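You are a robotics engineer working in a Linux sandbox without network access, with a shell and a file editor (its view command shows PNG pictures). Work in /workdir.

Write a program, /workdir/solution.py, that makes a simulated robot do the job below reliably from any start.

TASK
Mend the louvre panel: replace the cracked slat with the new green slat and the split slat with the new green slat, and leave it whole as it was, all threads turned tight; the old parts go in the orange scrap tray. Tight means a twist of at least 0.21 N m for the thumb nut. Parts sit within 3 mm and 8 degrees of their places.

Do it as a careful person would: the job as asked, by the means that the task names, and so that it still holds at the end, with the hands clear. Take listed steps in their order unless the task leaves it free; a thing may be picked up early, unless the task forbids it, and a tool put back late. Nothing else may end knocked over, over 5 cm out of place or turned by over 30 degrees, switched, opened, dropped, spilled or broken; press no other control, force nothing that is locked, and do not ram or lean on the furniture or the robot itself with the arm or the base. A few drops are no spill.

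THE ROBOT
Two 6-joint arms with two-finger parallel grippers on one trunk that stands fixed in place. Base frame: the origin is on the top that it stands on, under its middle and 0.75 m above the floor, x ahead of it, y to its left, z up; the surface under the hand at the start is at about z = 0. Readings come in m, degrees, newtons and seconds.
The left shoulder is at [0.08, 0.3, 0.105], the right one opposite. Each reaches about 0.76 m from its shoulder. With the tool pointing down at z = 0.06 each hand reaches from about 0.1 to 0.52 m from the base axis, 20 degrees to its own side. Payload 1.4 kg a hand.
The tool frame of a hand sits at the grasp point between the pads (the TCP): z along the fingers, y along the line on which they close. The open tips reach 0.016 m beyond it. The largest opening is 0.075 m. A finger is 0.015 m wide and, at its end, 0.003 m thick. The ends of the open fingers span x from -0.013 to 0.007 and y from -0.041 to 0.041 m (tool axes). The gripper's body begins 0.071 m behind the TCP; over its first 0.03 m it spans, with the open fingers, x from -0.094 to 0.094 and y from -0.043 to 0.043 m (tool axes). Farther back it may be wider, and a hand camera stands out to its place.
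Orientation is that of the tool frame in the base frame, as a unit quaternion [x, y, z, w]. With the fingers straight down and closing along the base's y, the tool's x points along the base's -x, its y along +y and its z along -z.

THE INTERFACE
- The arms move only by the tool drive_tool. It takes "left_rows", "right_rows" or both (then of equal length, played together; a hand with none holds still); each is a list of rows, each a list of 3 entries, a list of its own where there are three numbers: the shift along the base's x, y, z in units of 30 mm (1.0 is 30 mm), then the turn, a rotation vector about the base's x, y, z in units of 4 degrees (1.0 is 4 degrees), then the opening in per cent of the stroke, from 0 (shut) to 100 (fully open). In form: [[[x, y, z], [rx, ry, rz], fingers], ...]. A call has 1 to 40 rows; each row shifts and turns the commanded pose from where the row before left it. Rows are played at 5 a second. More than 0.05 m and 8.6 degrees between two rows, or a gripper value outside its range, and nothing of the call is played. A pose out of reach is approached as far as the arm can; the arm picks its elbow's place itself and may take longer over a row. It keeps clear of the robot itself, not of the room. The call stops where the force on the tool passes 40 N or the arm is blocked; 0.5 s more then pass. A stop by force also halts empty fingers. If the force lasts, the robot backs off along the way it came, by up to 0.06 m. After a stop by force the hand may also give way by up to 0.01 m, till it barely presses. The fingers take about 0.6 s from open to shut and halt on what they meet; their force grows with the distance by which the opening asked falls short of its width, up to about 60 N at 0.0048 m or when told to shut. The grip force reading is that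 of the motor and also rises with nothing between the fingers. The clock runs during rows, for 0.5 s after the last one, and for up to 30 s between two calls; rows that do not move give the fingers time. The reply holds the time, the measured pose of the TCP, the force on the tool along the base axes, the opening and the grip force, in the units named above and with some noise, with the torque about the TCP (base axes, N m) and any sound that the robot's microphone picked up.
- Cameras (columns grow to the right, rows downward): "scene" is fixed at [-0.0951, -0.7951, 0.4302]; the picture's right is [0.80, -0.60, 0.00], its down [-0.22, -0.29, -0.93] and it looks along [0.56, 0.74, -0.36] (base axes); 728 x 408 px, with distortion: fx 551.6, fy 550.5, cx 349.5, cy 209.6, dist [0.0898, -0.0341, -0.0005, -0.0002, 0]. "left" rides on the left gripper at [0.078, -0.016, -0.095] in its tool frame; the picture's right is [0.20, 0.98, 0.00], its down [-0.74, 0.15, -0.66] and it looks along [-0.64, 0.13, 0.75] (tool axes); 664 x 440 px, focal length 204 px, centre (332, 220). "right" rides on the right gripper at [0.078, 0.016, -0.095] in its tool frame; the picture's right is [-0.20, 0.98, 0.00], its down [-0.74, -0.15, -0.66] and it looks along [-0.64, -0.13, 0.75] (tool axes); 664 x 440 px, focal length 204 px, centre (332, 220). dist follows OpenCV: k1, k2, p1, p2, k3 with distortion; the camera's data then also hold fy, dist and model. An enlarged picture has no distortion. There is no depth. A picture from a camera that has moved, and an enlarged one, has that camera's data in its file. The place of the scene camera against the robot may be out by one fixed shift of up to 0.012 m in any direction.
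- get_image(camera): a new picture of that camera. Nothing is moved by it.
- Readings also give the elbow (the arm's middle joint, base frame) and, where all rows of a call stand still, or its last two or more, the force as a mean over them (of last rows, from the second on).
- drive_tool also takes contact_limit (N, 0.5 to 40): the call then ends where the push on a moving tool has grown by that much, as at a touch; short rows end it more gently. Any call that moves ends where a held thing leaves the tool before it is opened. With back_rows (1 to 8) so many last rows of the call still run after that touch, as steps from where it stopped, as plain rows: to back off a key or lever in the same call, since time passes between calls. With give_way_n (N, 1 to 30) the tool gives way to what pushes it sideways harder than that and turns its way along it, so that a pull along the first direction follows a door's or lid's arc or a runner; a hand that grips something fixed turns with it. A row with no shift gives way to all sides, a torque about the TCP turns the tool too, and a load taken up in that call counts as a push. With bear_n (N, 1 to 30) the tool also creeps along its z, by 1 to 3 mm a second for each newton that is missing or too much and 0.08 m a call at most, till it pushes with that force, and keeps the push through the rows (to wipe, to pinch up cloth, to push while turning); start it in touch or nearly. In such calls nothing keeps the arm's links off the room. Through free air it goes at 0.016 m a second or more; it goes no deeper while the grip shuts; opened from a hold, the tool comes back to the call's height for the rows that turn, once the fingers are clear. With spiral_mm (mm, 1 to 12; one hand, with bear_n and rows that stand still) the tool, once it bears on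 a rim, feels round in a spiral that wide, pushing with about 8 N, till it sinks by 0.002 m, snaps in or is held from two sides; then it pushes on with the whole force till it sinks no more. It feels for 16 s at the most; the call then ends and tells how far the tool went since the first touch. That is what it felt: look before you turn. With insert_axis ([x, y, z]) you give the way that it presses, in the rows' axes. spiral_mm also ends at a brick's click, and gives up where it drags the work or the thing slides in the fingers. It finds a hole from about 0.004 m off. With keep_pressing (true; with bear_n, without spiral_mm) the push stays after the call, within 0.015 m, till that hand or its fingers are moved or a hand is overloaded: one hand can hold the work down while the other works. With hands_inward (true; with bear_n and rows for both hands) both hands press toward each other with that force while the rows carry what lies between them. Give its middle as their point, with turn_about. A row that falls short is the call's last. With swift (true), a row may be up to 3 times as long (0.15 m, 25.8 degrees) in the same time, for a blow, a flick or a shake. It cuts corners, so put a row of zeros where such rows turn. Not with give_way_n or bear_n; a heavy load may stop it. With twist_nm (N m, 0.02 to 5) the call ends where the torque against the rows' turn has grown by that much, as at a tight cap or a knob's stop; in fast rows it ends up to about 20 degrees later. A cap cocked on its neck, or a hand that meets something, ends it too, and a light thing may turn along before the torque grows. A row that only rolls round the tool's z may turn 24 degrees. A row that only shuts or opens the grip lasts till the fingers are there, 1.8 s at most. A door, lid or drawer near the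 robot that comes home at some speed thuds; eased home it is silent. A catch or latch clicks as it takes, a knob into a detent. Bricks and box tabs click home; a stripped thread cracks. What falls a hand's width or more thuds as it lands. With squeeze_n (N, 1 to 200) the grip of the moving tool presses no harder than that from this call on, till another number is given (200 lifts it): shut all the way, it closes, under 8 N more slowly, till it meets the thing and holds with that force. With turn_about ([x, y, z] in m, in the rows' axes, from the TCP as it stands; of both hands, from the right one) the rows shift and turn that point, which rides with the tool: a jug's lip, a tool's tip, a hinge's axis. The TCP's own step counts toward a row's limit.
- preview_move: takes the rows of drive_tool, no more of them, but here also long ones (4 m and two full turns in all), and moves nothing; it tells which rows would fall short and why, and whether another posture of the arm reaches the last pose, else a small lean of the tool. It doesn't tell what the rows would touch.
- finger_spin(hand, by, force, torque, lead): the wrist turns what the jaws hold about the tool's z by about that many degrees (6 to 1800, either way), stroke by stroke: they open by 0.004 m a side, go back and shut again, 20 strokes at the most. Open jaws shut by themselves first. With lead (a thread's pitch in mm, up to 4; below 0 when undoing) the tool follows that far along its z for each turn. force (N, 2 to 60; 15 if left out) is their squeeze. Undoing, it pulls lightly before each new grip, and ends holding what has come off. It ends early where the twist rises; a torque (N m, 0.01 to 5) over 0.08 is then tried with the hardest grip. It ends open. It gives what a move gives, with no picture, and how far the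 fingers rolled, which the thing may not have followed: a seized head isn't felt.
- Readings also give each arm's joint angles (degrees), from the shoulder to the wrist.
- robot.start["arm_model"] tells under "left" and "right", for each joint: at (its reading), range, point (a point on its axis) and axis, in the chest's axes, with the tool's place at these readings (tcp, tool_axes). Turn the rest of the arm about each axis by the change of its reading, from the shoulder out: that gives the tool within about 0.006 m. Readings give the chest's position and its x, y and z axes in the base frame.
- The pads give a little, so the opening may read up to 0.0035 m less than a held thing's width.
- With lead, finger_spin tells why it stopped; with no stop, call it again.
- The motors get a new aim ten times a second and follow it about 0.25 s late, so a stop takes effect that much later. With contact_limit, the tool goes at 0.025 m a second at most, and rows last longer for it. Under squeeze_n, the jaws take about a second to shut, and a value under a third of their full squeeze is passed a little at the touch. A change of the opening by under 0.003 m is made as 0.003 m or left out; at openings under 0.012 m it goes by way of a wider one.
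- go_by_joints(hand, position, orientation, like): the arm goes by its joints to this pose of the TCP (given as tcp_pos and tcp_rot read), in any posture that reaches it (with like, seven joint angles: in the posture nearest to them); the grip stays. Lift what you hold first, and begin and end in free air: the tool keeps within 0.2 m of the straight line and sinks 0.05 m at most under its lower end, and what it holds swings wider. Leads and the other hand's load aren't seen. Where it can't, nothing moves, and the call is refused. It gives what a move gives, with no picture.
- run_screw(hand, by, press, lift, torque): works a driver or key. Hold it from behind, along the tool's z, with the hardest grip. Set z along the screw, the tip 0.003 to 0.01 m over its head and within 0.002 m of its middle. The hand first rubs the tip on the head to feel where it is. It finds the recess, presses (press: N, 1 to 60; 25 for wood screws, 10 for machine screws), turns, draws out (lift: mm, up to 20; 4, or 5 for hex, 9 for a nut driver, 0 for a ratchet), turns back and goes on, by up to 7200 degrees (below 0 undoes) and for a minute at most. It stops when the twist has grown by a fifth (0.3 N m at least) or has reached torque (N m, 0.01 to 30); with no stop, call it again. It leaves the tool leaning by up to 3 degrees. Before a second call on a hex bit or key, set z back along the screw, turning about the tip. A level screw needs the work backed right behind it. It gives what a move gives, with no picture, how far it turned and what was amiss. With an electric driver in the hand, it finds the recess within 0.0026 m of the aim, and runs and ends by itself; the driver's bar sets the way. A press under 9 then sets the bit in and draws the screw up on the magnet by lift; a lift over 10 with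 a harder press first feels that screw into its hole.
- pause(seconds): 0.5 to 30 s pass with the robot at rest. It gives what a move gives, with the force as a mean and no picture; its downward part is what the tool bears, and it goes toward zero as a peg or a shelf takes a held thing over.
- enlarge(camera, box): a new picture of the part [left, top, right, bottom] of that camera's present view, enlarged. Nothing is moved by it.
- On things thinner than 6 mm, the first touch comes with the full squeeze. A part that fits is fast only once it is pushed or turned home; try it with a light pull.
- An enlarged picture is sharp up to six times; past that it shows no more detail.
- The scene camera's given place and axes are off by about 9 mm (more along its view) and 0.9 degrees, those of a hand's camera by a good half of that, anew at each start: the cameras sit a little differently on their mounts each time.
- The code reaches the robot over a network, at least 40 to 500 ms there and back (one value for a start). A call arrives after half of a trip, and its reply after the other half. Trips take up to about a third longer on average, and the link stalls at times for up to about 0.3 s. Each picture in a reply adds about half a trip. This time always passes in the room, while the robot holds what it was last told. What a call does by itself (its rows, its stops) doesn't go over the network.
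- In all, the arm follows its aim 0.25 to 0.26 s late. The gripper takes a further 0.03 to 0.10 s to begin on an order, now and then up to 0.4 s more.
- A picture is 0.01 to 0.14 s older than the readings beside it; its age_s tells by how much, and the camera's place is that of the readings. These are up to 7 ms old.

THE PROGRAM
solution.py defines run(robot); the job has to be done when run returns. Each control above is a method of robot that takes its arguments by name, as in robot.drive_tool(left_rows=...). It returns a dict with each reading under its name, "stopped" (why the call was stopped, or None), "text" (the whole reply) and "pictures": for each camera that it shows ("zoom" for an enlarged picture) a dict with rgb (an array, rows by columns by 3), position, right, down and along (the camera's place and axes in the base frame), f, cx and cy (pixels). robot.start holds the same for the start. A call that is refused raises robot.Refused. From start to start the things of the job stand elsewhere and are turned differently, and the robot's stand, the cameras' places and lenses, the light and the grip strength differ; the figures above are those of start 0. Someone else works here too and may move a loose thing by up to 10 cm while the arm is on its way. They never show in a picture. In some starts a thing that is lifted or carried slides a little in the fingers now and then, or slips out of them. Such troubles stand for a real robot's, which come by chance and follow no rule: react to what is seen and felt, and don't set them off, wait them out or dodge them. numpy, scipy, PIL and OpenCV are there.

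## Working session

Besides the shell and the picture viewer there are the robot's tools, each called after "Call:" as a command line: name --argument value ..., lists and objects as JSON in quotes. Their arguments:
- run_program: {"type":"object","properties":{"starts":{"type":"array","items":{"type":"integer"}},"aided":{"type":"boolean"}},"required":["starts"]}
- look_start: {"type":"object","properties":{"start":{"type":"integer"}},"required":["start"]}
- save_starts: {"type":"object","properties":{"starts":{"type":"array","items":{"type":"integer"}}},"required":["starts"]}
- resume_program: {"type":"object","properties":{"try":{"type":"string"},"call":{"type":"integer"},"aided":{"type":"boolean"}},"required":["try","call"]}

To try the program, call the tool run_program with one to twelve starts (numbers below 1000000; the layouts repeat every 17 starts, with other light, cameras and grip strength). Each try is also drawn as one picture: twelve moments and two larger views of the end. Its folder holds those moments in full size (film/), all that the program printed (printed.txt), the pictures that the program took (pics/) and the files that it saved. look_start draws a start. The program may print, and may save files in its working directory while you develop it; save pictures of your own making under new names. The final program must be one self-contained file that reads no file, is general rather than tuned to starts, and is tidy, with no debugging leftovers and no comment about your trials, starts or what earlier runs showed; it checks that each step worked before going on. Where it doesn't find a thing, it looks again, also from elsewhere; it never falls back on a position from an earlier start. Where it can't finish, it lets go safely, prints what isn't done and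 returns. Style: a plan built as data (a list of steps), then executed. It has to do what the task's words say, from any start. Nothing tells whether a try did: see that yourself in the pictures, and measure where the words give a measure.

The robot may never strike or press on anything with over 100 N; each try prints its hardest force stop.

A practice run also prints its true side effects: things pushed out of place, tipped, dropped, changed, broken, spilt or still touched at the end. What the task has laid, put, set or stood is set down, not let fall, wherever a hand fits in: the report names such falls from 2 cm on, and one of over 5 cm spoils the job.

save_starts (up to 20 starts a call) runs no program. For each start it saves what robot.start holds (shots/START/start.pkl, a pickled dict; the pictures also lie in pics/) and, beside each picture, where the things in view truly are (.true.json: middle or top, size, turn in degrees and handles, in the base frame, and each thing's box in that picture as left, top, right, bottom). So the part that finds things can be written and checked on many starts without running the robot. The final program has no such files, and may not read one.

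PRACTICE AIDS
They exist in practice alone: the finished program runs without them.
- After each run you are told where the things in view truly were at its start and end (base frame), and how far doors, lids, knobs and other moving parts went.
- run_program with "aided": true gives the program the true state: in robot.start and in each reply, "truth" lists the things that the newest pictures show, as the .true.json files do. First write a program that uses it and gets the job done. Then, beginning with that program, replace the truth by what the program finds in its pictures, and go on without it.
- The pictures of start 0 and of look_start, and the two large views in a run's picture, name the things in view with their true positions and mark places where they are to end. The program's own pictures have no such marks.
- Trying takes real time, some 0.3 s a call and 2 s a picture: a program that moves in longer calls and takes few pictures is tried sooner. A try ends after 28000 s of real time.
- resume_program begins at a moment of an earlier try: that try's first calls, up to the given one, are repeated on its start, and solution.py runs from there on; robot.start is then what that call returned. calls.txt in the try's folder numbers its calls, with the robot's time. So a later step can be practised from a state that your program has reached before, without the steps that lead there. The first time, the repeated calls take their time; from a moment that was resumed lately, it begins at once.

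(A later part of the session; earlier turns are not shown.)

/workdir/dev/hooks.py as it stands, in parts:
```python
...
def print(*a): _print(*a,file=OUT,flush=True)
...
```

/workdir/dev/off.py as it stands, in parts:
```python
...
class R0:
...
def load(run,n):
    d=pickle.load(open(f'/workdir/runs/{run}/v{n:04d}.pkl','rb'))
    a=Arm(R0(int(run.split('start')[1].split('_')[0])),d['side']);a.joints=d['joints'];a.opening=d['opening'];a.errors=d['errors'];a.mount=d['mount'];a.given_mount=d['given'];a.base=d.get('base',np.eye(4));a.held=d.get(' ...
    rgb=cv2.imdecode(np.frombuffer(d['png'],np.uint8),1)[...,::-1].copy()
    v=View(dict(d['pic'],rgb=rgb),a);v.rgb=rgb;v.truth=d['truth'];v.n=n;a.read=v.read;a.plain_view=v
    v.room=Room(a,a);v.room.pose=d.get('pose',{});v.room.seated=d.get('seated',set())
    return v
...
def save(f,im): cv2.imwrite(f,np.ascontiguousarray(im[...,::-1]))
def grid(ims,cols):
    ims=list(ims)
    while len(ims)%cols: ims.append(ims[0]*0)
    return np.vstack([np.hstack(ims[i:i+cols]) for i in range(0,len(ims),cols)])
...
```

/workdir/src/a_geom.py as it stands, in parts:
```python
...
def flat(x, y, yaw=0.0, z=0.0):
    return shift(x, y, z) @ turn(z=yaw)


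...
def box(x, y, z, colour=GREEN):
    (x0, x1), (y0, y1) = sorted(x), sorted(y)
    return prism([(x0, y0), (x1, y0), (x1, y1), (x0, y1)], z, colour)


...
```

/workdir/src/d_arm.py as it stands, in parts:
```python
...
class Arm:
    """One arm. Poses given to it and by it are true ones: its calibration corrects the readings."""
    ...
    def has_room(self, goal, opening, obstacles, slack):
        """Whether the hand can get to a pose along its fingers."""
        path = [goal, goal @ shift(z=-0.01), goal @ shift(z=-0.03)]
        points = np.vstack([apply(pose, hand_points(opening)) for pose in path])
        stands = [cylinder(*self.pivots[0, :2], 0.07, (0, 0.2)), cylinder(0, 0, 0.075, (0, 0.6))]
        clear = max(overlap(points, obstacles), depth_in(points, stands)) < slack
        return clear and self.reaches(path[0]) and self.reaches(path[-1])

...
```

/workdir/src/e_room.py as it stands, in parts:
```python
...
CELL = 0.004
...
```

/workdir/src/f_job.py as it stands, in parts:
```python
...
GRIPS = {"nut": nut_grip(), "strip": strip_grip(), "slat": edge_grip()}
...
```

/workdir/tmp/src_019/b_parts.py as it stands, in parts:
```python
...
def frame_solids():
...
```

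View /workdir/tmp/a.png

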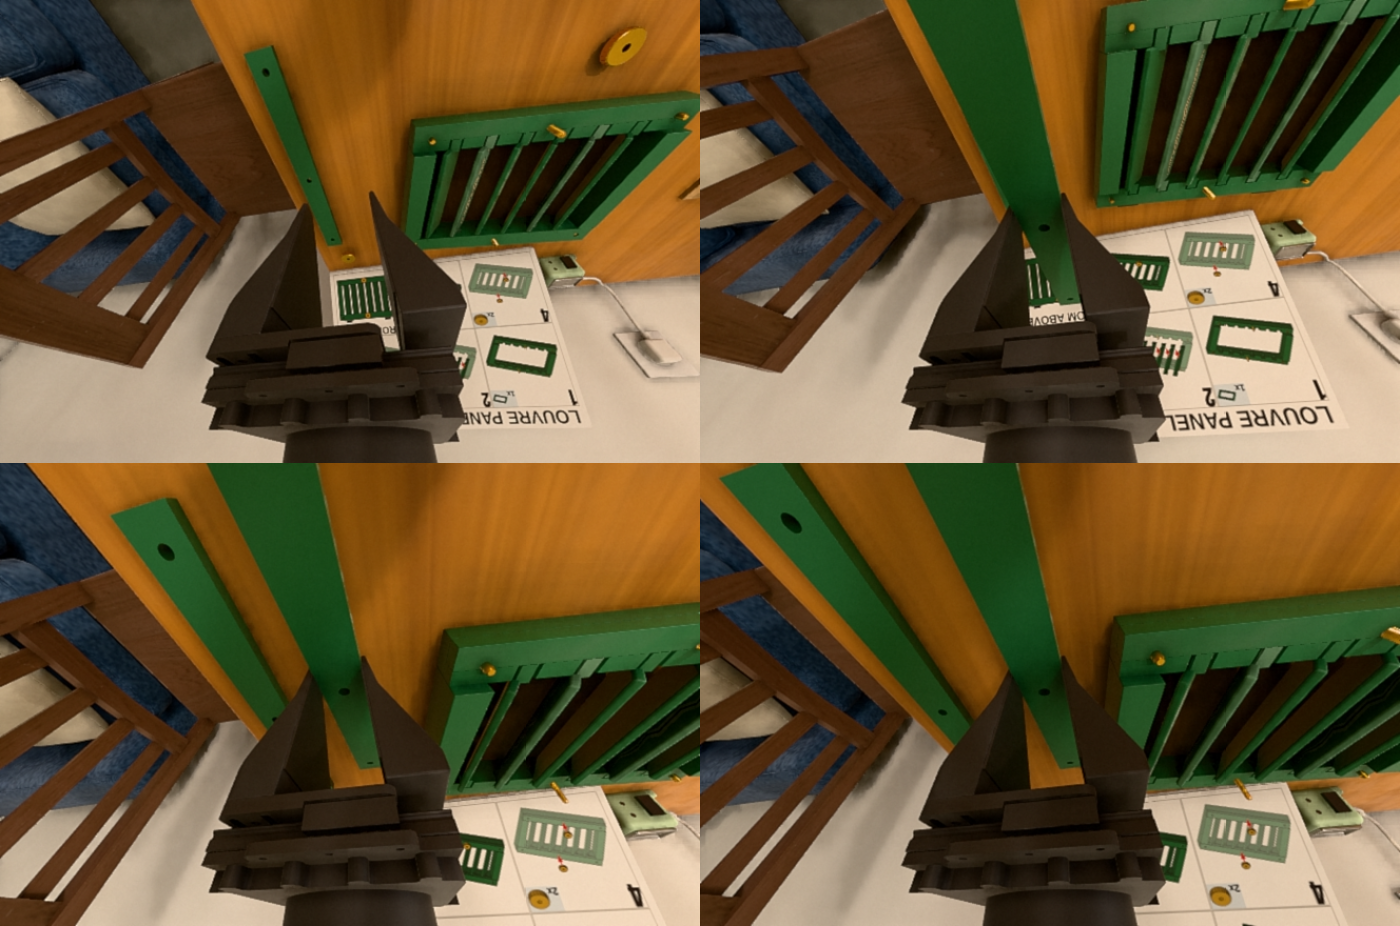

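View /workdir/runs/023_start62/film.png

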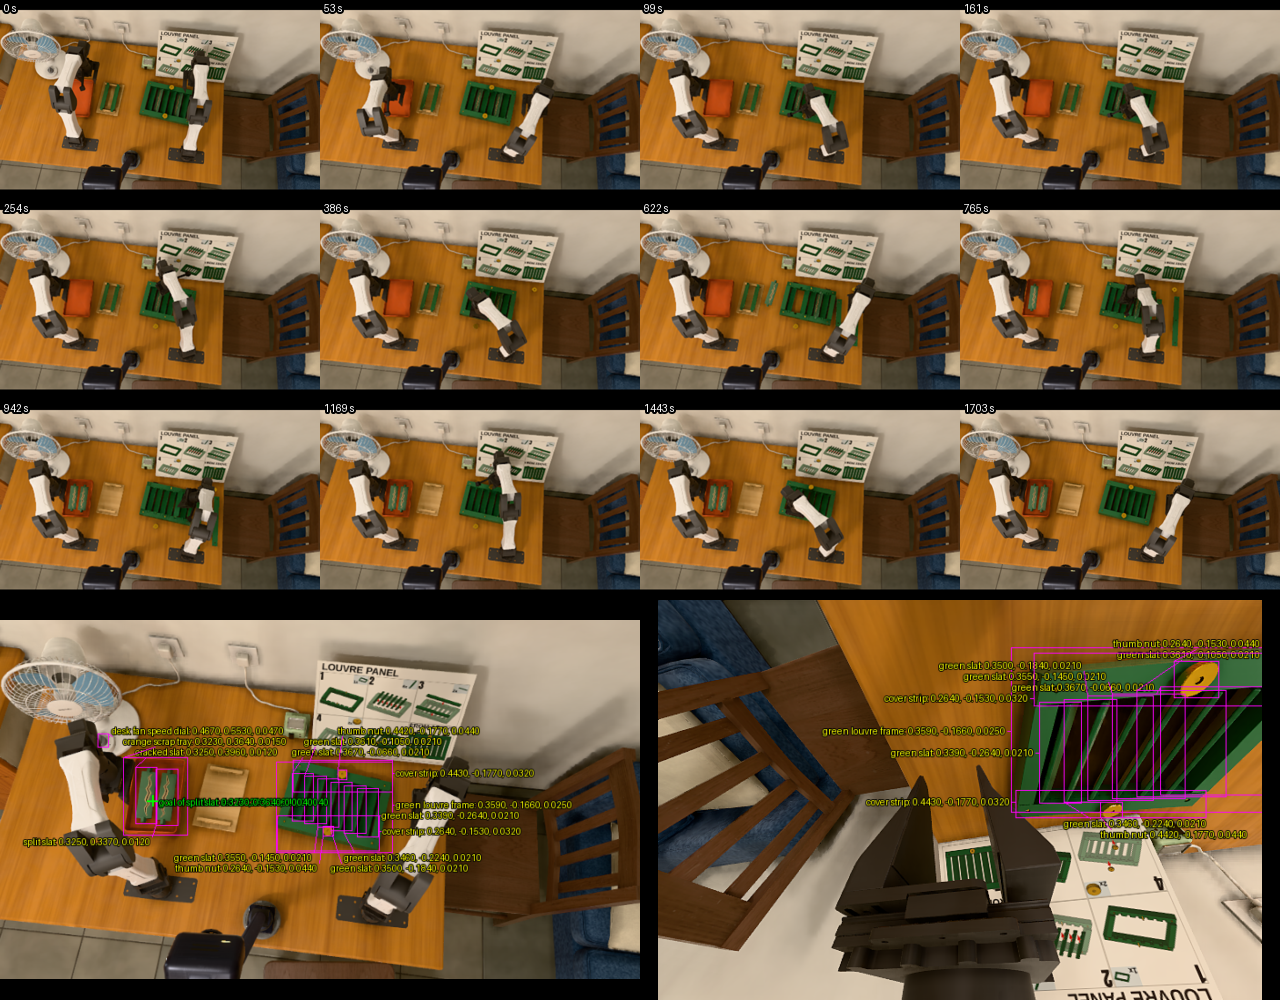

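```bash
cd /workdir && cat dev/off.py; sed -n 55,90p src/c_vision.py; cat > tmp/bm.py <<'E'
exec(open('/workdir/dev/off.py').read())
ims=[]
for s in (62,34,37,47,7,33,52,59):
    fs=sorted(glob.glob(f'/workdir/runs/023_start{s}/state_*.pkl'))
    st=[pickle.load(open(f,'rb')) for f in fs]; st=[x for x in st if x['step']==8][0]
    b=st['room']['bare']; im=np.dstack([b*200]*3).astype(np.uint8)
    for x in (0.116,): im[int((x-0.06)/CELL),:,0]=255
    for y in (-0.4,-0.2): im[:,int((y+0.56)/CELL),0]=255
    ims.append(cv2.resize(im[::-1,::-1],None,fx=2.5,fy=2.5,interpolation=cv2.INTER_NEAREST))
save('/workdir/tmp/a.png',grid(ims,2))
E
python3 tmp/bm.py
```

```text
"""offline helpers: load the sources and saved views"""
import glob,pickle,sys
src=''.join(open(f).read() for f in sorted(glob.glob('/workdir/src/*.py')))
exec(compile(src,'src','exec'))
np.set_printoptions(precision=4,suppress=True,linewidth=170)
class R0:
    def __init__(s,n): s.start=pickle.load(open(f'/workdir/shots/{n%17}/start.pkl','rb'))
def load(run,n):
    d=pickle.load(open(f'/workdir/runs/{run}/v{n:04d}.pkl','rb'))
    a=Arm(R0(int(run.split('start')[1].split('_')[0])),d['side']);a.joints=d['joints'];a.opening=d['opening'];a.errors=d['errors'];a.mount=d['mount'];a.given_mount=d['given'];a.base=d.get('base',np.eye(4));a.held=d.get('held');a.in_hand=d.get('in_hand')
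    rgb=cv2.imdecode(np.frombuffer(d['png'],np.uint8),1)[...,::-1].copy()
    v=View(dict(d['pic'],rgb=rgb),a);v.rgb=rgb;v.truth=d['truth'];v.n=n;a.read=v.read;a.plain_view=v
    v.room=Room(a,a);v.room.pose=d.get('pose',{});v.room.seated=d.get('seated',set())
    return v
def fmt(T):
    t=to_twist(T); return '[%.1f %.1f %.1f | %.2f %.2f %.2f]'%(*(t[:3]*1000),*np.degrees(t[3:]))
def fmt6(t): return '[%.1f %.1f %.1f | %.2f %.2f %.2f]'%(*(t[:3]*1000),*np.degrees(t[3:]))
def overlay(view,solids,pose,others=(),sc=2,im=None):
    if im is None: im=cv2.resize(view.rgb,None,fx=sc,fy=sc,interpolation=cv2.INTER_CUBIC)
    _,px,_,g=model_edges(view,solids,others,pose)
    for (u,v),s in zip(px*sc,g): cv2.circle(im,(int(u),int(v)),1 if sc>1 else 0,(255,255,255) if s else (255,0,255),-1)
    return im
def save(f,im): cv2.imwrite(f,np.ascontiguousarray(im[...,::-1]))
def grid(ims,cols):
    ims=list(ims)
    while len(ims)%cols: ims.append(ims[0]*0)
    return np.vstack([np.hstack(ims[i:i+cols]) for i in range(0,len(ims),cols)])
def whole(nuts=(-1,1),strips=(-1,1),slats=range(6)):
    S=frame_solids()
    for i in slats: S+=moved(slat_solids(),shift(0,SLAT_Y[i],SLAT_Z))
    for s in strips: S+=moved(strip_solids(),shift(s*STUD_X,0,RAIL_TOP))
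    for s in nuts: S+=moved(nut_solids(),shift(s*STUD_X,0,STRIP_TOP))
    return S
def rectify(v,F,cx,cy,z,half=.022,res=.0001,ticks=True):
    s=np.arange(-half,half,res)
    Y,X=np.meshgrid(cy-s,cx-s)   # up = +X, left = +Y
    P=apply(inv(v.camera)@F,np.dstack([X,Y,np.full_like(X,z)]))
    im=cv2.remap(v.rgb,np.float32(v.pixels(P)-.5),None,cv2.INTER_CUBIC)
    im=np.uint8(np.clip((im/255.)**.8*255,0,255))
    if ticks:
        for m in range(int((cx-half)*1000)+1,int((cx+half)*1000)+1):
            r=int(round((cx+half-m/1000)/res))
            cv2.line(im,(0,r),(12 if m%5==0 else 5,r),(255,255,255),1)
            if m%5==0:
                cv2.putText(im,str(m),(14,r+4),0,.35,(255,255,0),1)
                for n in range(int((cy-half)*1000)+1,int((cy+half)*1000)+1):
                    if n%5==0: cv2.circle(im,(int(round((cy+half-n/1000)/res)),r),1,(255,0,255),-1)
        for n in range(int((cy-half)*1000)+1,int((cy+half)*1000)+1):
            c=int(round((cy+half-n/1000)/res))
            cv2.line(im,(c,0),(c,12 if n%5==0 else 5),(255,255,255),1)
            if n%5==0: cv2.putText(im,str(n),(c-10,24),0,.35,(255,255,0),1)
    return im

def greenness(rgb):
    return (rgb[..., 1] - rgb[..., 0]) / (rgb[..., 1] + rgb[..., 0] + 20)


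def hue(rgb):
    red, green, blue = np.moveaxis(rgb, -1, 0)
    return np.degrees(np.arctan2(np.sqrt(3) * (green - blue), 2 * red - green - blue))


def table_like(rgb):
    """How far the hue lies from that of the table (degrees), and whether the colour is as full as the table's."""
    fullness = (rgb[..., 0] - rgb[..., 2]) / (rgb[..., 0] + 10)
    wood = (fullness > 0.35) & (np.abs(hue(rgb) - 37) < 14)
    if not wood.any():
        return hue(rgb), wood
    return hue(rgb) - np.median(hue(rgb)[wood]), fullness > 0.5 * np.median(fullness[wood])


def is_bare(rgb):
    off, full = table_like(rgb)
    return full & (np.abs(off) < 10)


def is_green(rgb):
    return np.clip(greenness(rgb) / 0.1, -1, 1)


def is_orange(rgb):
    off, full = table_like(rgb)
    return np.where(full & (off < -10) & (rgb[..., 0] > 60), 1.0, np.minimum(is_green(rgb), 0))


def is_brass(rgb):
    off, full = table_like(rgb)
    return np.where(full & (off < 30), np.clip(off / 5 - 1, -1, 1), -1.0)
```

View /workdir/tmp/a.png

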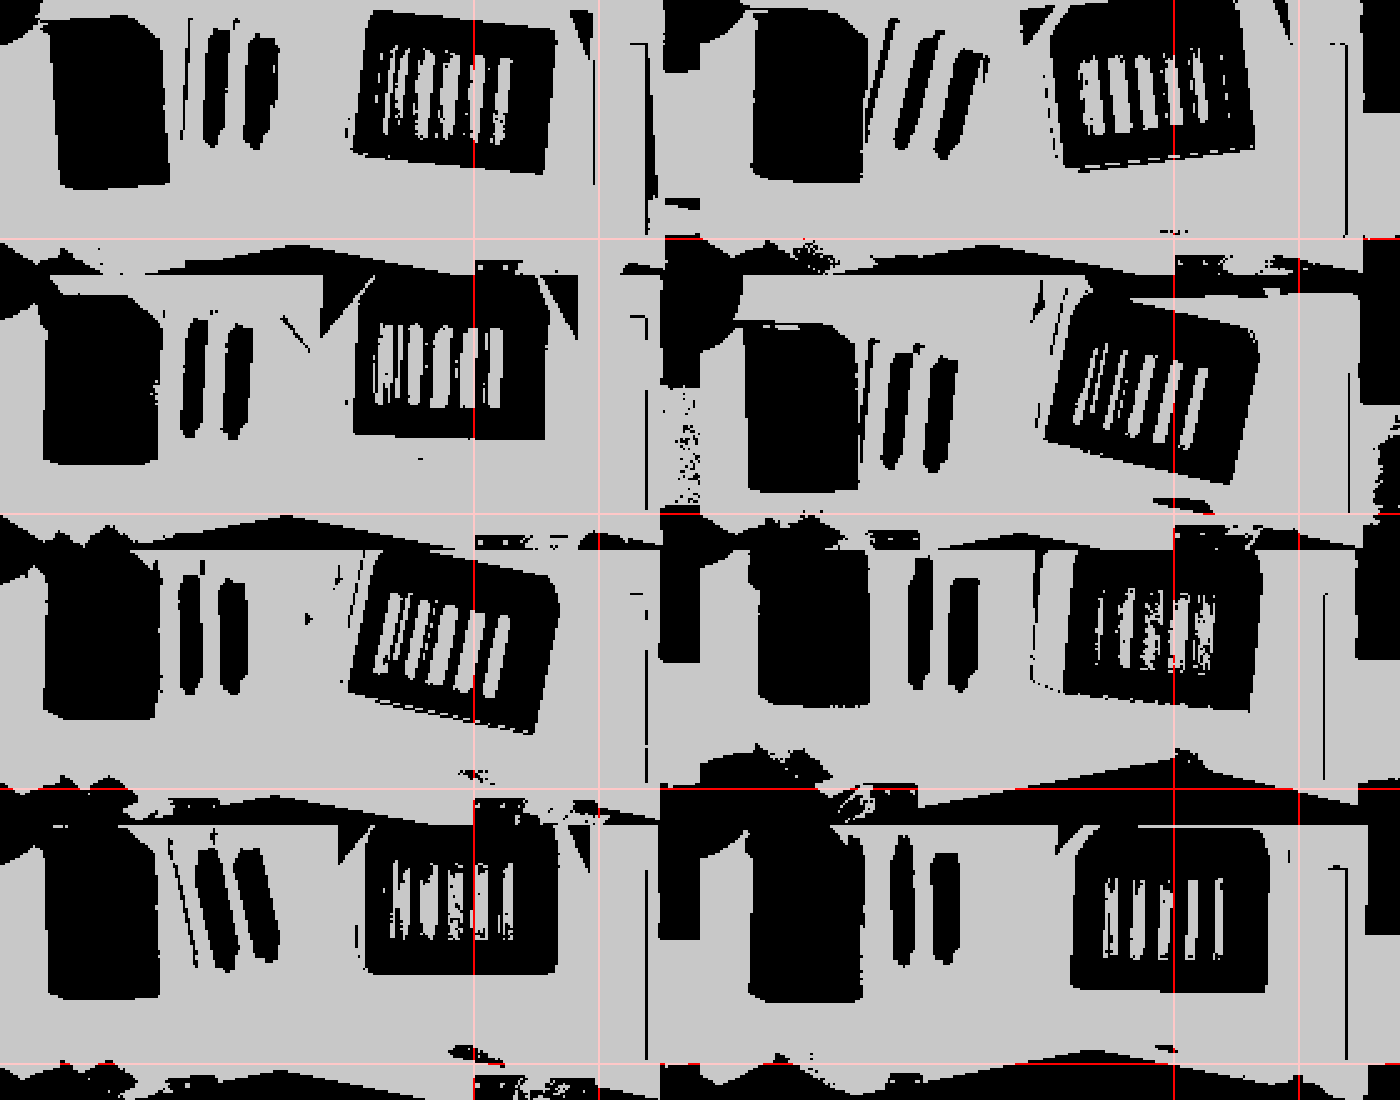

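```bash
cd /workdir && awk '/=== step 15/,/=== step 16/' runs/023_start52/out.txt | cut -c1-220 | head -40; grep -E "^=== |fit .* (4[0-9]|5[0-9]|6[0-9]) \[" runs/023_start50/out.txt | awk '/^===/{print; print "    last", l; next}{l=$0}' | cut -c1-110; cat > tmp/t.py <<'E'
exec(open('/workdir/dev/off.py').read())
a=Arm(R0(62),'right'); print(a.pivots[:2])
for n in range(17): print(Arm(R0(n),'right').pivots[0], end=' ')
for x,y in ((0.24,-0.36),(0.26,-0.36),(0.26,-0.384),(0.25,-0.384),(0.228,-0.384)):
    print(x,y,a.has_room(flat(x,y)@GRIPS['strip'].tool,0.038,[box(0,0,0,0,0,0)] if 0 else frame_solids(),0))
E
python3 tmp/t.py; sed -n 60,83p src/b_parts.py; grep -n "def overlap" -B12 -A8 src/a_geom.py src/c_vision.py | cut -c1-170
```

```text
=== step 15 put on the far nut: call 717, clock 1042, real 2050
> choose_grip right ('nut', 1) #717
  grip ('[0.0 0.0 18.0 | 0.00 -0.00 90.00]', 0.038, 0) part [460.3 -439.9 0.0 | 0.00 0.00 -0.43]
> pick_up right ('nut', 1) #717
> choose_grip right ('nut', 1) #717
  grip ('[0.0 0.0 18.0 | 0.00 -0.00 90.00]', 0.038, 0) part [460.3 -439.9 0.0 | 0.00 0.00 -0.43]
   fit [723, 727] 4 [459.4 -441.8 0.3 | -0.28 0.14 0.95] moved [-0.9 -1.9 0.3 | -0.28 0.14 0.95] 0.91
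   fit [723, 731] 4 [459.5 -441.8 0.3 | -0.17 0.34 1.32] moved [0.0 -0.0 -0.0 | -0.17 0.34 1.32] 0.86
DEV gripped [-0.3 -1.9 -1.8 | 0.72 0.21 -0.33] 0.0
TROUBLE the fingers did not get hold of a nut #741
   fit [746] 52 [368.1 -181.0 0.6 | 0.05 0.04 -0.64] moved [0.1 -0.0 0.6 | 0.05 0.04 0.14] 0.85
> choose_grip right ('nut', 1) #746
  grip ('[0.0 0.0 18.0 | 0.00 -0.00 90.00]', 0.038, 0) part [459.5 -441.8 0.3 | -0.17 0.34 1.32]
> pick_up right ('nut', 1) #746
> choose_grip right ('nut', 1) #746
  grip ('[0.0 0.0 18.0 | 0.00 -0.00 90.00]', 0.038, 0) part [459.5 -441.8 0.3 | -0.17 0.34 1.32]
   fit [751, 755] 4 [459.6 -441.7 0.3 | -0.00 0.00 -0.00] moved [0.0 0.1 0.0 | -0.00 0.00 0.00] 0.00
DEV seek [751, 755] [('0.000 0.00', '[459.5 -441.8 0.3 | -0.00 0.00 -0.00]'), ('-0.000 0.00', '[464.7 -399.6 16.9 | -1.89 7.48 12.27]'), ('-0.004 0.00', '[447.1 -419.1 29.5 | -37.24 1.49 15.10]')]
> look_for ('nut', 1) #755
> locate ('nut', 1) #755
DEV seek [759, 762, 765] [('0.051 0.75', '[470.9 -376.6 6.1 | 0.02 -2.86 -9.60]'), ('0.050 0.73', '[471.1 -376.6 5.9 | -1.89 -2.25 59.07]'), ('0.050 0.73', '[471.2 -376.5 5.7 | -0.81 -2.77 14.48]')]
  located ('nut', 1) [471.4 -376.7 -3.7 | 3.91 -1.02 -159.55] in frame [105.5 -194.5 -4.1 | 3.94 -1.08 -158.91] []
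> choose_grip right ('nut', 1) #765
  grip ('[0.0 0.0 18.0 | 0.00 -0.00 90.00]', 0.038, 0) part [471.4 -376.7 -3.7 | 3.91 -1.02 -159.55]
> pick_up right ('nut', 1) #765
> choose_grip right ('nut', 1) #765
  grip ('[0.0 0.0 18.0 | 0.00 -0.00 90.00]', 0.038, 0) part [471.4 -376.7 -3.7 | 3.91 -1.02 -159.55]
   fit [770, 773] 4 [470.4 -376.3 -1.9 | 0.98 -0.17 -0.22] moved [-0.5 0.3 1.8 | 0.98 -0.17 -0.23] 0.58
   fit [770, 777] 4 [471.0 -375.6 -2.6 | -0.69 -1.52 0.03] moved [0.5 0.9 -0.6 | -0.69 -1.52 0.04] 0.62
DEV gripped [0.8 0.2 -0.0 | -0.05 0.04 0.24] 0.0265
   fit [789] 4 [467.9 -375.0 29.1 | 126.77 -126.24 -1.18] moved [-0.0 -0.0 -2.4 | -0.01 -0.05 -0.04] 0.75
DEV in hand [0.8 0.0 -0.0 | -0.00 0.04 0.00] -> [0.7 -0.0 -2.4 | -0.01 -0.01 -0.04] 0.75
> put_in ('nut', 1) #792
   fit [794] 52 [368.2 -181.2 0.7 | 0.08 -0.30 -0.77] moved [0.1 -0.2 0.7 | 0.08 -0.30 -0.14] 0.83
   fit [796] 4 [457.8 -181.3 78.0 | 126.22 -128.15 0.59] moved [-0.2 -0.1 0.3 | 0.02 -0.04 -0.03] 0.55
DEV in hand [0.7 -0.0 -2.4 | -0.01 -0.01 -0.04] -> [0.5 -0.1 -2.1 | 0.02 -0.05 -0.03] 0.55
   fit [798] 52 [368.5 -181.5 0.8 | 0.16 -0.29 -0.86] moved [0.3 -0.3 0.8 | 0.16 -0.29 -0.09] 0.86
DEV seat [0.0 1.7 5.7 | 0.13 0.16 0.17] [4.7 1.9 1.9] [ 0.04  0.39 -0.05]
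DEV seat [0.0 1.7 5.7 | 0.13 0.16 0.17] [4.7 1.9 1.9] [ 0.04  0.39 -0.05]
   fit [810] 52 [368.4 -181.3 0.7 | 0.22 -0.23 -0.72] moved [-0.0 0.3 0.7 | 0.22 -0.22 0.14] 0.77
=== step 0 calibrate the right arm: call 0, clock 0, real 0
    last 
=== step 1 find the damaged slats: call 25, clock 40, real 65
    last    fit [25] 56 [359.9 -181.1 -0.4 | 0.10 -0.11 -5.46] moved [0.1 0.6 -0.4 | 0.11 -0.10 0.07] 0.65
=== step 2 calibrate the left arm: call 27, clock 42, real 68
    last    fit [27] 56 [359.7 -181.5 -0.4 | -0.24 -0.07 -5.42] moved [0.1 0.4 -0.4 | -0.23 -0.08 0.12] 0.79
=== step 3 find the new slats and the tray: call 48, clock 74, real 115
    last    fit [48] 56 [332.9 -179.4 -0.1 | 0.22 -0.02 -4.94] moved [-2.6 -0.8 -0.1 | 0.22 -0.01 -0.82] 0.91
=== step 4 take off the near nut: call 56, clock 83, real 126
    last    fit [48] 56 [332.9 -179.4 -0.1 | 0.22 -0.02 -4.94] moved [-2.6 -0.8 -0.1 | 0.22 -0.01 -0.82] 0.91
=== step 5 take off the far nut: call 150, clock 226, real 419
    last    fit [132] 54 [357.4 -184.6 0.6 | 0.12 0.10 -4.58] moved [0.1 -0.3 0.6 | 0.11 0.10 0.02] 0.81
=== step 6 take off the near strip: call 248, clock 376, real 784
    last    fit [228] 52 [354.9 -185.6 -0.3 | 0.14 0.18 -5.00] moved [-0.8 0.3 -0.3 | 0.13 0.18 0.11] 0.71
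=== step 7 take off the far strip: call 282, clock 418, real 846
    last    fit [258] 52 [356.0 -186.3 0.7 | 0.19 0.05 -5.14] moved [0.9 -1.0 0.7 | 0.19 0.06 -0.23] 0.84
=== step 8 lay the first damaged slat in the tray: call 318, clock 461, real 924
    last    fit [292] 48 [355.6 -184.9 -0.3 | 0.13 0.04 -4.86] moved [1.2 1.0 -0.3 | 0.12 0.05 0.08] 0.69
=== step 9 put in the first new slat: call 412, clock 593, real 1141
    last    fit [366, 369, 372] 41 [355.1 -185.3 -0.5 | 0.25 -0.12 -4.84] moved [0.2 -0.6 -0.5 | 0.25 -0.11 0.
=== step 10 lay the second damaged slat in the tray: call 477, clock 663, real 1285
    last    fit [476] 44 [350.3 -185.6 -0.1 | -0.09 -0.13 -4.82] moved [1.4 0.3 -0.1 | -0.08 -0.13 0.04] 0.89
=== step 11 put in the second new slat: call 554, clock 762, real 1471
    last    fit [485] 44 [353.3 -185.5 -0.6 | 0.01 0.71 -4.80] moved [0.4 -0.0 -0.6 | -0.02 0.71 -0.04] 0.77
=== step 12 check that all slats sit right: call 613, clock 826, real 1615
    last    fit [612] 44 [354.1 -184.6 -0.7 | 0.05 0.06 -4.80] moved [-0.8 0.4 -0.7 | 0.05 0.06 0.18] 0.90
=== step 13 put on the far strip: call 637, clock 840, real 1657
    last    fit [636] 44 [343.4 -185.8 1.1 | 0.11 -0.37 -4.70] moved [-6.7 -1.5 1.1 | 0.12 -0.37 0.09] 0.61
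=== step 14 put on the near strip: call 690, clock 903, real 1814
    last    fit [690] 44 [355.5 -185.5 0.0 | 0.10 0.06 -5.05] moved [0.3 0.0 0.0 | 0.09 0.06 0.11] 0.51
=== step 15 put on the far nut: call 740, clock 955, real 1924
    last    fit [740] 48 [355.4 -185.0 0.9 | 0.22 -0.03 -4.97] moved [0.0 -0.2 0.9 | 0.22 -0.02 -0.02] 0.64
=== step 16 tighten the far nut: call 798, clock 1018, real 2073
    last    fit [797] 52 [353.8 -172.9 0.8 | 0.05 -0.04 -2.21] moved [-1.9 0.3 0.8 | 0.05 -0.04 0.17] 0.74
=== step 17 put on the near nut: call 893, clock 1248, real 3006
    last    fit [860] 54 [359.2 -170.7 -0.1 | -0.01 0.17 -1.73] moved [-0.4 1.0 -0.1 | -0.01 0.17 0.23] 0.70
=== step 18 tighten the near nut: call 937, clock 1289, real 3098
    last    fit [936] 54 [357.7 -170.3 0.9 | 0.21 0.11 -3.10] moved [-0.8 -0.3 0.9 | 0.21 0.12 0.16] 0.54
=== step 19 take the hands away: call 1033, clock 1516, real 3948
    last    fit [999] 56 [358.6 -166.6 0.4 | 0.24 -0.01 -3.85] moved [-0.1 0.9 0.4 | 0.24 -0.00 -0.23] 0.70
=== end: call 1034, clock 1519, real 3951
    last    fit [999] 56 [358.6 -166.6 0.4 | 0.24 -0.01 -3.85] moved [-0.1 0.9 0.4 | 0.24 -0.00 -0.23] 0.70
[[ 0.0598 -0.3001  0.0643]
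 [ 0.0798 -0.2999  0.1052]]
[ 0.0599 -0.3001  0.064 ] [ 0.06   -0.3     0.0641] [ 0.0598 -0.3001  0.0641] [ 0.0601 -0.2998  0.0641] [ 0.0599 -0.3002  0.0641] [ 0.06  -0.3    0.064] [ 0.0599 -0.3     0.0641] [ 0.0599 -0.3002  0.0642] [ 0.0602 -0.3001  0.064 ] [ 0.0601 -0.3001  0.064 ] [ 0.0599 -0.3     0.0641] [ 0.0598 -0.3001  0.0643] [ 0.0602 -0.2999  0.0641] [ 0.06   -0.3002  0.0642] [ 0.0601 -0.3001  0.064 ] [ 0.06   -0.3001  0.0641] [ 0.0599 -0.3001  0.0641] 0.24 -0.36 True
0.26 -0.36 True
0.26 -0.384 True
0.25 -0.384 True
0.228 -0.384 True


def rest_solids():
    bars = [box((s * 0.077, s * 0.087), both(0.049), (0, 0.024), PLAIN) for s in both(1)]
    return bars + [box(both(0.1), both(0.065), (0, 0.006), PLAIN)]


def hand_solids(opening):
    """Slightly oversized fingers and palm in the tool frame."""
    sections = [((-0.011, 0.0085), 0.0035, 0.0168), ((-0.085, 0.010), 0.0235, -0.060), ((-0.085, 0.010), 0.0235, -0.08)]
    fingers = [hull([(x, s * (opening / 2 + y), z) for xs, thick, z in sections for x in xs for y in (-0.0008, thick)])
               for s in both(1)]
    return fingers + [hull([(x, y, z) for x in (-0.094, 0.011) for y in both(0.045) for z in (-0.065, -0.2)])]


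def hand_points(opening):
    """Points all over the fingers, the gripper's body and the camera, in the tool frame."""
    bulk = [box(both(0.094), both(0.043), (-0.071, -0.11)), box((0.06, 0.1), both(0.04), (-0.08, -0.125))]
    u = np.array([0, 0.03, 0.08, 0.15, 0.3, 0.5])[:, None, None, None]
    return np.vstack([(u * s.corners + (1 - u) * s.corners[:, None]).reshape(-1, 3) for s in hand_solids(opening)[:2] + bulk])


def corners(solids):
    return np.vstack([solid.corners for solid in solids])
src/a_geom.py-165-        entries = np.where(slope < 0, t, -1)
src/a_geom.py-166-        enter, leave = entries.max(1), np.where(slope > 0, t, 9).min(1)
src/a_geom.py-167-        hit = (0 < enter) & (enter < leave) & (enter < depth)
src/a_geom.py-168-        depth[hit], index[hit], normal[hit] = enter[hit], k, solid.normals[entries[hit].argmax(1)]
src/a_geom.py-169-    return depth, index, normal
src/a_geom.py-170-
src/a_geom.py-171-
src/a_geom.py-172-def depth_in(points, solids):
src/a_geom.py-173-    """How deep the deepest of some points lies in one of the solids; below zero, about how far they keep clear."""
src/a_geom.py-174-    return max([-1] + [(s.offsets - points @ s.normals.T).min(1).max(initial=-1) for s in solids])
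src/a_geom.py-175-
src/a_geom.py-176-
src/a_geom.py:177:def overlap(points, solids):
src/a_geom.py-178-    """How deep the deepest of some points lies in the table or in one of the solids."""
src/a_geom.py-179-    low = points[points[:, 2] < max([0] + [s.corners[:, 2].max() for s in solids])]
src/a_geom.py-180-    return max(-points[:, 2].min(), depth_in(low, solids))
src/a_geom.py-181-
src/a_geom.py-182-
src/a_geom.py-183-def edge_points(solids, spacing):
src/a_geom.py-184-    """Points along the edges of solids, each with its direction, its two faces' normals and its edge's smoothness."""
src/a_geom.py-185-    found = []
```

```bash
cd /workdir && awk '/=== step 15/,/=== step 16/' runs/023_start50/out.txt | cut -c1-220 | head -40;  awk -F'[# ]' '$2>=740 && $2<=798' runs/023_start50/log.txt | cut -c1-150
```

```text
=== step 15 put on the far nut: call 740, clock 955, real 1924
> choose_grip right ('nut', 1) #740
  grip ('[0.0 0.0 18.0 | 0.00 -0.00 90.00]', 0.038, 0) part [460.1 -391.5 0.0 | 0.00 0.00 -4.58]
> pick_up right ('nut', 1) #740
> choose_grip right ('nut', 1) #740
  grip ('[0.0 0.0 18.0 | 0.00 -0.00 90.00]', 0.038, 0) part [460.1 -391.5 0.0 | 0.00 0.00 -4.58]
   fit [746, 749] 4 [458.6 -398.0 7.9 | -1.44 0.86 1.56] moved [-1.5 -6.5 7.9 | -1.44 0.86 1.56] 0.26
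DEV seek [746, 749] [('0.028 0.55', '[456.3 -398.9 11.3 | -3.44 8.30 -0.83]'), ('0.027 0.58', '[456.5 -399.7 11.8 | -8.05 5.90 -15.39]'), ('0.026 0.60', '[455.6 -399.1 12.1 | -3.74 12.40 -14.85]')]
> choose_grip right ('nut', 1) #749
  grip ('[0.0 0.0 18.0 | 0.00 -0.00 90.00]', 0.038, 0) part [456.3 -398.9 11.3 | -3.44 8.30 -0.83]
   fit [746, 753] 4 [457.5 -398.6 11.3 | 0.75 2.21 -0.26] moved [-0.2 -0.3 0.2 | 0.76 2.18 -0.01] 0.51
DEV seek [746, 753] [('0.025 0.51', '[455.5 -399.0 12.3 | 0.56 12.99 -4.83]'), ('0.025 0.51', '[455.4 -399.1 12.5 | 1.62 13.69 0.85]'), ('0.024 0.52', '[455.6 -399.3 12.4 | -1.52 12.55 -17.51]')]
DEV gripped [0.5 -0.5 -2.8 | 0.39 0.00 0.24] 0.0259
   fit [764] 4 [455.3 -390.3 30.3 | 127.41 -126.43 -1.17] moved [-7.8 0.1 11.8 | 0.03 -0.02 -0.03] 0.30
DEV seek [764] [('0.017 0.42', '[455.3 -390.1 30.1 | 128.25 -125.93 -1.11]'), ('0.017 0.61', '[455.2 -390.3 30.4 | 129.16 -124.73 -0.92]'), ('0.017 0.36', '[455.3 -390.0 30.0 | 129.34 -124.82 -1.39]')]
DEV in hand [0.5 0.0 -2.8 | 0.00 0.00 0.00] -> [-7.4 0.1 9.2 | 0.23 -0.16 -0.64] 0.32
> put_in ('nut', 1) #768
   fit [772] 52 [355.2 -186.4 0.2 | 0.17 -0.12 -2.25] moved [-0.1 -1.4 0.2 | 0.17 -0.12 2.72] 0.08
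> find right ('frame', 0) #772
   fit [775] 52 [357.1 -173.7 1.6 | 0.01 -0.51 -2.07] moved [-1.3 -0.7 1.6 | 0.01 -0.51 -2.07] 0.79
   fit [778] 52 [354.9 -173.6 0.3 | 0.09 -0.02 -2.37] moved [-2.2 0.1 0.3 | 0.09 -0.02 -0.29] 0.83
   fit [780] 4 [449.2 -168.0 67.1 | 124.98 -129.40 0.28] moved [-8.3 0.0 12.7 | 0.06 0.23 -0.03] 0.52
DEV seek [780] [('0.022 0.50', '[449.1 -168.1 67.3 | 124.62 -129.14 0.39]'), ('0.021 0.48', '[449.1 -168.1 67.2 | 125.47 -128.51 0.46]'), ('0.021 0.49', '[449.0 -168.4 67.7 | 126.54 -127.14 0.81]')]
DEV in hand [0.5 0.0 -2.8 | 0.00 0.00 0.00] -> [-7.8 0.0 9.8 | 0.06 0.24 -0.03] 0.52
   fit [783] 52 [355.6 -173.2 0.4 | 0.12 0.05 -2.38] moved [0.7 0.4 0.4 | 0.12 0.05 -0.02] 0.81
DEV seat [-0.0 0.7 5.8 | 0.07 -0.16 0.20] [2.2 0.5 0.9] [ 0.05  0.37 -0.04]
DEV seat [-0.0 0.7 5.8 | 0.07 -0.16 0.20] [2.2 0.5 0.9] [ 0.05  0.37 -0.04]
   fit [797] 52 [353.8 -172.9 0.8 | 0.05 -0.04 -2.21] moved [-1.9 0.3 0.8 | 0.05 -0.04 0.17] 0.74
   fit [798] 4 [443.5 -176.8 44.0 | -0.20 -0.10 -1.75] moved [-0.2 -0.4 0.1 | -0.25 -0.06 0.47] 0.52
DEV confirm ('nut', 1) [-0.2 -0.4 0.1 | -0.25 -0.06 0.47] 0.52
=== step 16 tighten the far nut: call 798, clock 1018, real 2073
#741 t=956.1 right n=2 {} pos [ 244.  -205.5   83.4] F [-0.1, -0.2, -0.1] T [-0.03, 0.02, 0.02] open 38.1 grip 0 
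#742 t=957.1 right n=2 {} pos [ 243.9 -205.    97.2] F [-1.2, -1.9, -0.7] T [0.01, 0.04, 0.05] open 38.1 grip 0 
#743 t=960.3 right n=13 {} pos [ 476.5 -388.3   94.1] F [-1.8, 0.2, -0.1] T [-0.02, 0.0, -0.03] open 38.1 grip 0 
#744 t=961.2 right n=2 {} pos [ 478.3 -388.1   80.2] F [0.2, -0.2, 0.9] T [-0.05, 0.02, 0.01] open 38.1 grip 0 
#747 t=962.7 right n=3 {} pos [ 437.8 -388.2   64.2] F [1.0, 0.4, 0.3] T [0.02, 0.02, -0.01] open 38.1 grip 0 
#750 t=965.5 right n=2 {} pos [ 432.4 -393.7   56.3] F [-0.9, 0.2, -0.2] T [-0.02, 0.0, -0.01] open 38.1 grip 0 
#751 t=966.5 right n=2 {} pos [ 433.9 -395.5   57.1] F [-0.7, 0.0, 0.0] T [0.02, 0.03, -0.01] open 38.1 grip 0 
#754 t=969.4 right n=2 {} pos [ 433.4 -395.4   53.9] F [1.3, 0.1, -0.5] T [-0.01, 0.02, -0.02] open 38.1 grip 0 
#755 t=970.5 right n=3 {} pos [ 434.2 -397.    51.4] F [0.2, -0.2, -0.3] T [-0.02, 0.01, 0.01] open 38.1 grip 0 
#756 t=971.7 right n=3 {} pos [ 434.9 -395.9   46.7] F [-2.1, 0.3, 0.6] T [0.02, 0.04, 0.01] open 38.1 grip 0 
#757 t=972.9 right n=3 {} pos [ 435.7 -395.4   42.9] F [0.2, -0.2, 1.2] T [0.0, 0.02, 0.01] open 38.1 grip 0 
#758 t=974.1 right n=3 {} pos [ 433.5 -396.1   36.1] F [0.4, -0.5, -0.6] T [0.03, 0.0, 0.02] open 38.1 grip 0 
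#759 t=975.3 right n=3 {} pos [ 434.  -395.7   33.3] F [-0.9, -0.8, 0.0] T [0.0, 0.02, -0.01] open 38.1 grip 0 
#760 t=976.4 right n=3 {} pos [ 433.6 -395.1   25.6] F [0.1, -0.5, 0.8] T [0.02, 0.0, -0.02] open 38.1 grip 0 
#761 t=977.6 right n=2 {} pos [ 434.1 -395.2   25.5] F [0.5, -0.1, 0.6] T [-0.02, -0.01, 0.01] open 25.9 grip 54 
#762 t=979.4 right n=6 {'contact_limit': 9.0} pos [ 431.9 -394.7   40.8] F [2.2, -0.4, -1.3] T [0.03, 0.01, -0.02] open 25.9 grip 54 
#765 t=981.7 right n=3 {} pos [ 432.1 -394.6   70.7] F [-3.1, 0.8, -1.5] T [-0.01, 0.0, -0.01] open 25.9 grip 54 
#766 t=983.1 right n=4 {} pos [ 405.9 -370.2   73.7] F [0.0, 0.9, -0.9] T [0.0, 0.02, 0.0] open 25.9 grip 54 
#767 t=986.3 right n=13 {} pos [ 423.3 -212.8   75.3] F [-0.9, -1.7, -0.5] T [-0.05, -0.03, 0.01] open 25.9 grip 54 
#768 t=987.2 right n=2 {} pos [ 424.5 -201.7   73.6] F [-1.5, -2.9, -0.2] T [-0.02, 0.02, 0.02] open 25.9 grip 54 
#769 t=988.2 right n=2 {} pos [ 424.3 -201.6   73.9] F [-1.2, -2.9, -0.2] T [-0.08, -0.04, 0.02] open 25.9 grip 54 
#770 t=989.2 right n=2 {} pos [ 422.4 -194.3   78.2] F [0.3, 0.4, 0.1] T [-0.04, 0.03, 0.0] open 25.9 grip 54 
#771 t=990.2 right n=2 {} pos [ 424.2 -195.    79.5] F [0.4, 0.3, -0.6] T [-0.04, 0.03, 0.01] open 25.9 grip 54 
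#773 t=991.6 right n=2 {} pos [ 423.2 -195.5   94.5] F [0.2, -0.2, -0.6] T [-0.02, 0.0, -0.02] open 25.9 grip 54 
#774 t=994.8 right n=13 {} pos [ 155.6 -196.8  184.1] F [-0.4, -0.6, 0.6] T [0.04, 0.06, 0.05] open 25.9 grip 54 
#776 t=998.8 right n=13 {} pos [ 422.6 -187.8   93.6] F [-1.5, -0.1, -1.2] T [-0.01, -0.02, 0.01] open 25.9 grip 54 
#777 t=999.8 right n=2 {} pos [ 427.2 -186.    80.8] F [-0.4, -0.2, -0.2] T [0.02, 0.0, 0.0] open 25.9 grip 54 
#781 t=1002.2 right n=2 {} pos [ 424.  -193.8   85.4] F [1.2, 0.4, -0.7] T [-0.03, 0.03, -0.01] open 25.9 grip 54 
#782 t=1003.2 right n=2 {} pos [ 422.9 -195.2   87.9] F [1.4, 0.2, -0.6] T [0.0, 0.0, -0.03] open 25.9 grip 54 
#784 t=1004.5 right n=2 {} pos [ 423.4 -194.6   88.7] F [-1.5, 0.0, -0.1] T [-0.02, 0.0, 0.01] open 25.9 grip 54 
#785 t=1005.5 right n=2 {} pos [ 424.3 -194.2   87.3] F [0.8, 0.1, -0.5] T [-0.02, 0.0, -0.01] open 25.9 grip 54 
#786 t=1006.5 right n=2 {} pos [ 424.  -194.9   83.8] F [0.6, 0.4, -0.4] T [0.0, 0.0, 0.03] open 25.9 grip 54 
#787 t=1007.5 right n=2 {} pos [ 423.4 -194.7   81.1] F [0.5, 0.6, -0.4] T [-0.02, -0.02, 0.04] open 25.9 grip 54 
#788 t=1008.5 right n=2 {} pos [ 423.3 -194.6   80. ] F [-2.2, -0.4, -1.8] T [0.0, -0.01, 0.02] open 25.9 grip 54 
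#789 t=1009.4 right n=2 {} pos [ 424.1 -194.5   78.4] F [-0.2, 0.1, -0.3] T [0.0, 0.01, -0.02] open 25.9 grip 54 
#790 t=1010.4 right n=2 {} pos [ 423.6 -194.2   73.2] F [0.3, -0.1, -0.4] T [0.01, 0.02, -0.02] open 25.9 grip 54 
#791 t=1011.4 right n=2 {} pos [ 423.4 -194.3   71.7] F [-0.2, 0.2, 0.1] T [-0.02, 0.0, -0.02] open 25.9 grip 54 
#792 t=1012.4 right n=2 {} pos [ 423.8 -193.7   71.6] F [2.2, 0.5, 0.9] T [0.05, 0.37, -0.04] open 25.9 grip 54 
#793 t=1013.2 right n=1 {} pos [ 423.8 -193.7   71.6] F [1.3, 0.3, 2.0] T [0.01, 0.22, -0.05] open 25.9 grip 54 
#794 t=1014.4 right n=2 {} pos [ 423.8 -194.2   71.6] F [-0.3, 0.8, 0.4] T [-0.02, -0.02, 0.02] open 38.1 grip 0 
#795 t=1017.1 right n=11 {'contact_limit': 9.0} pos [ 424.2 -193.5  108.7] F [-0.2, 0.1, -1.5] T [0.01, -0.02, -0.02] open 38.1 grip 0 
#796 t=1018.1 right n=2 {} pos [ 424.2 -193.5  108.7] F [0.0, 0.3, 0.2] T [0.01, 0.03, 0.0] open 38.1 grip 0 
```

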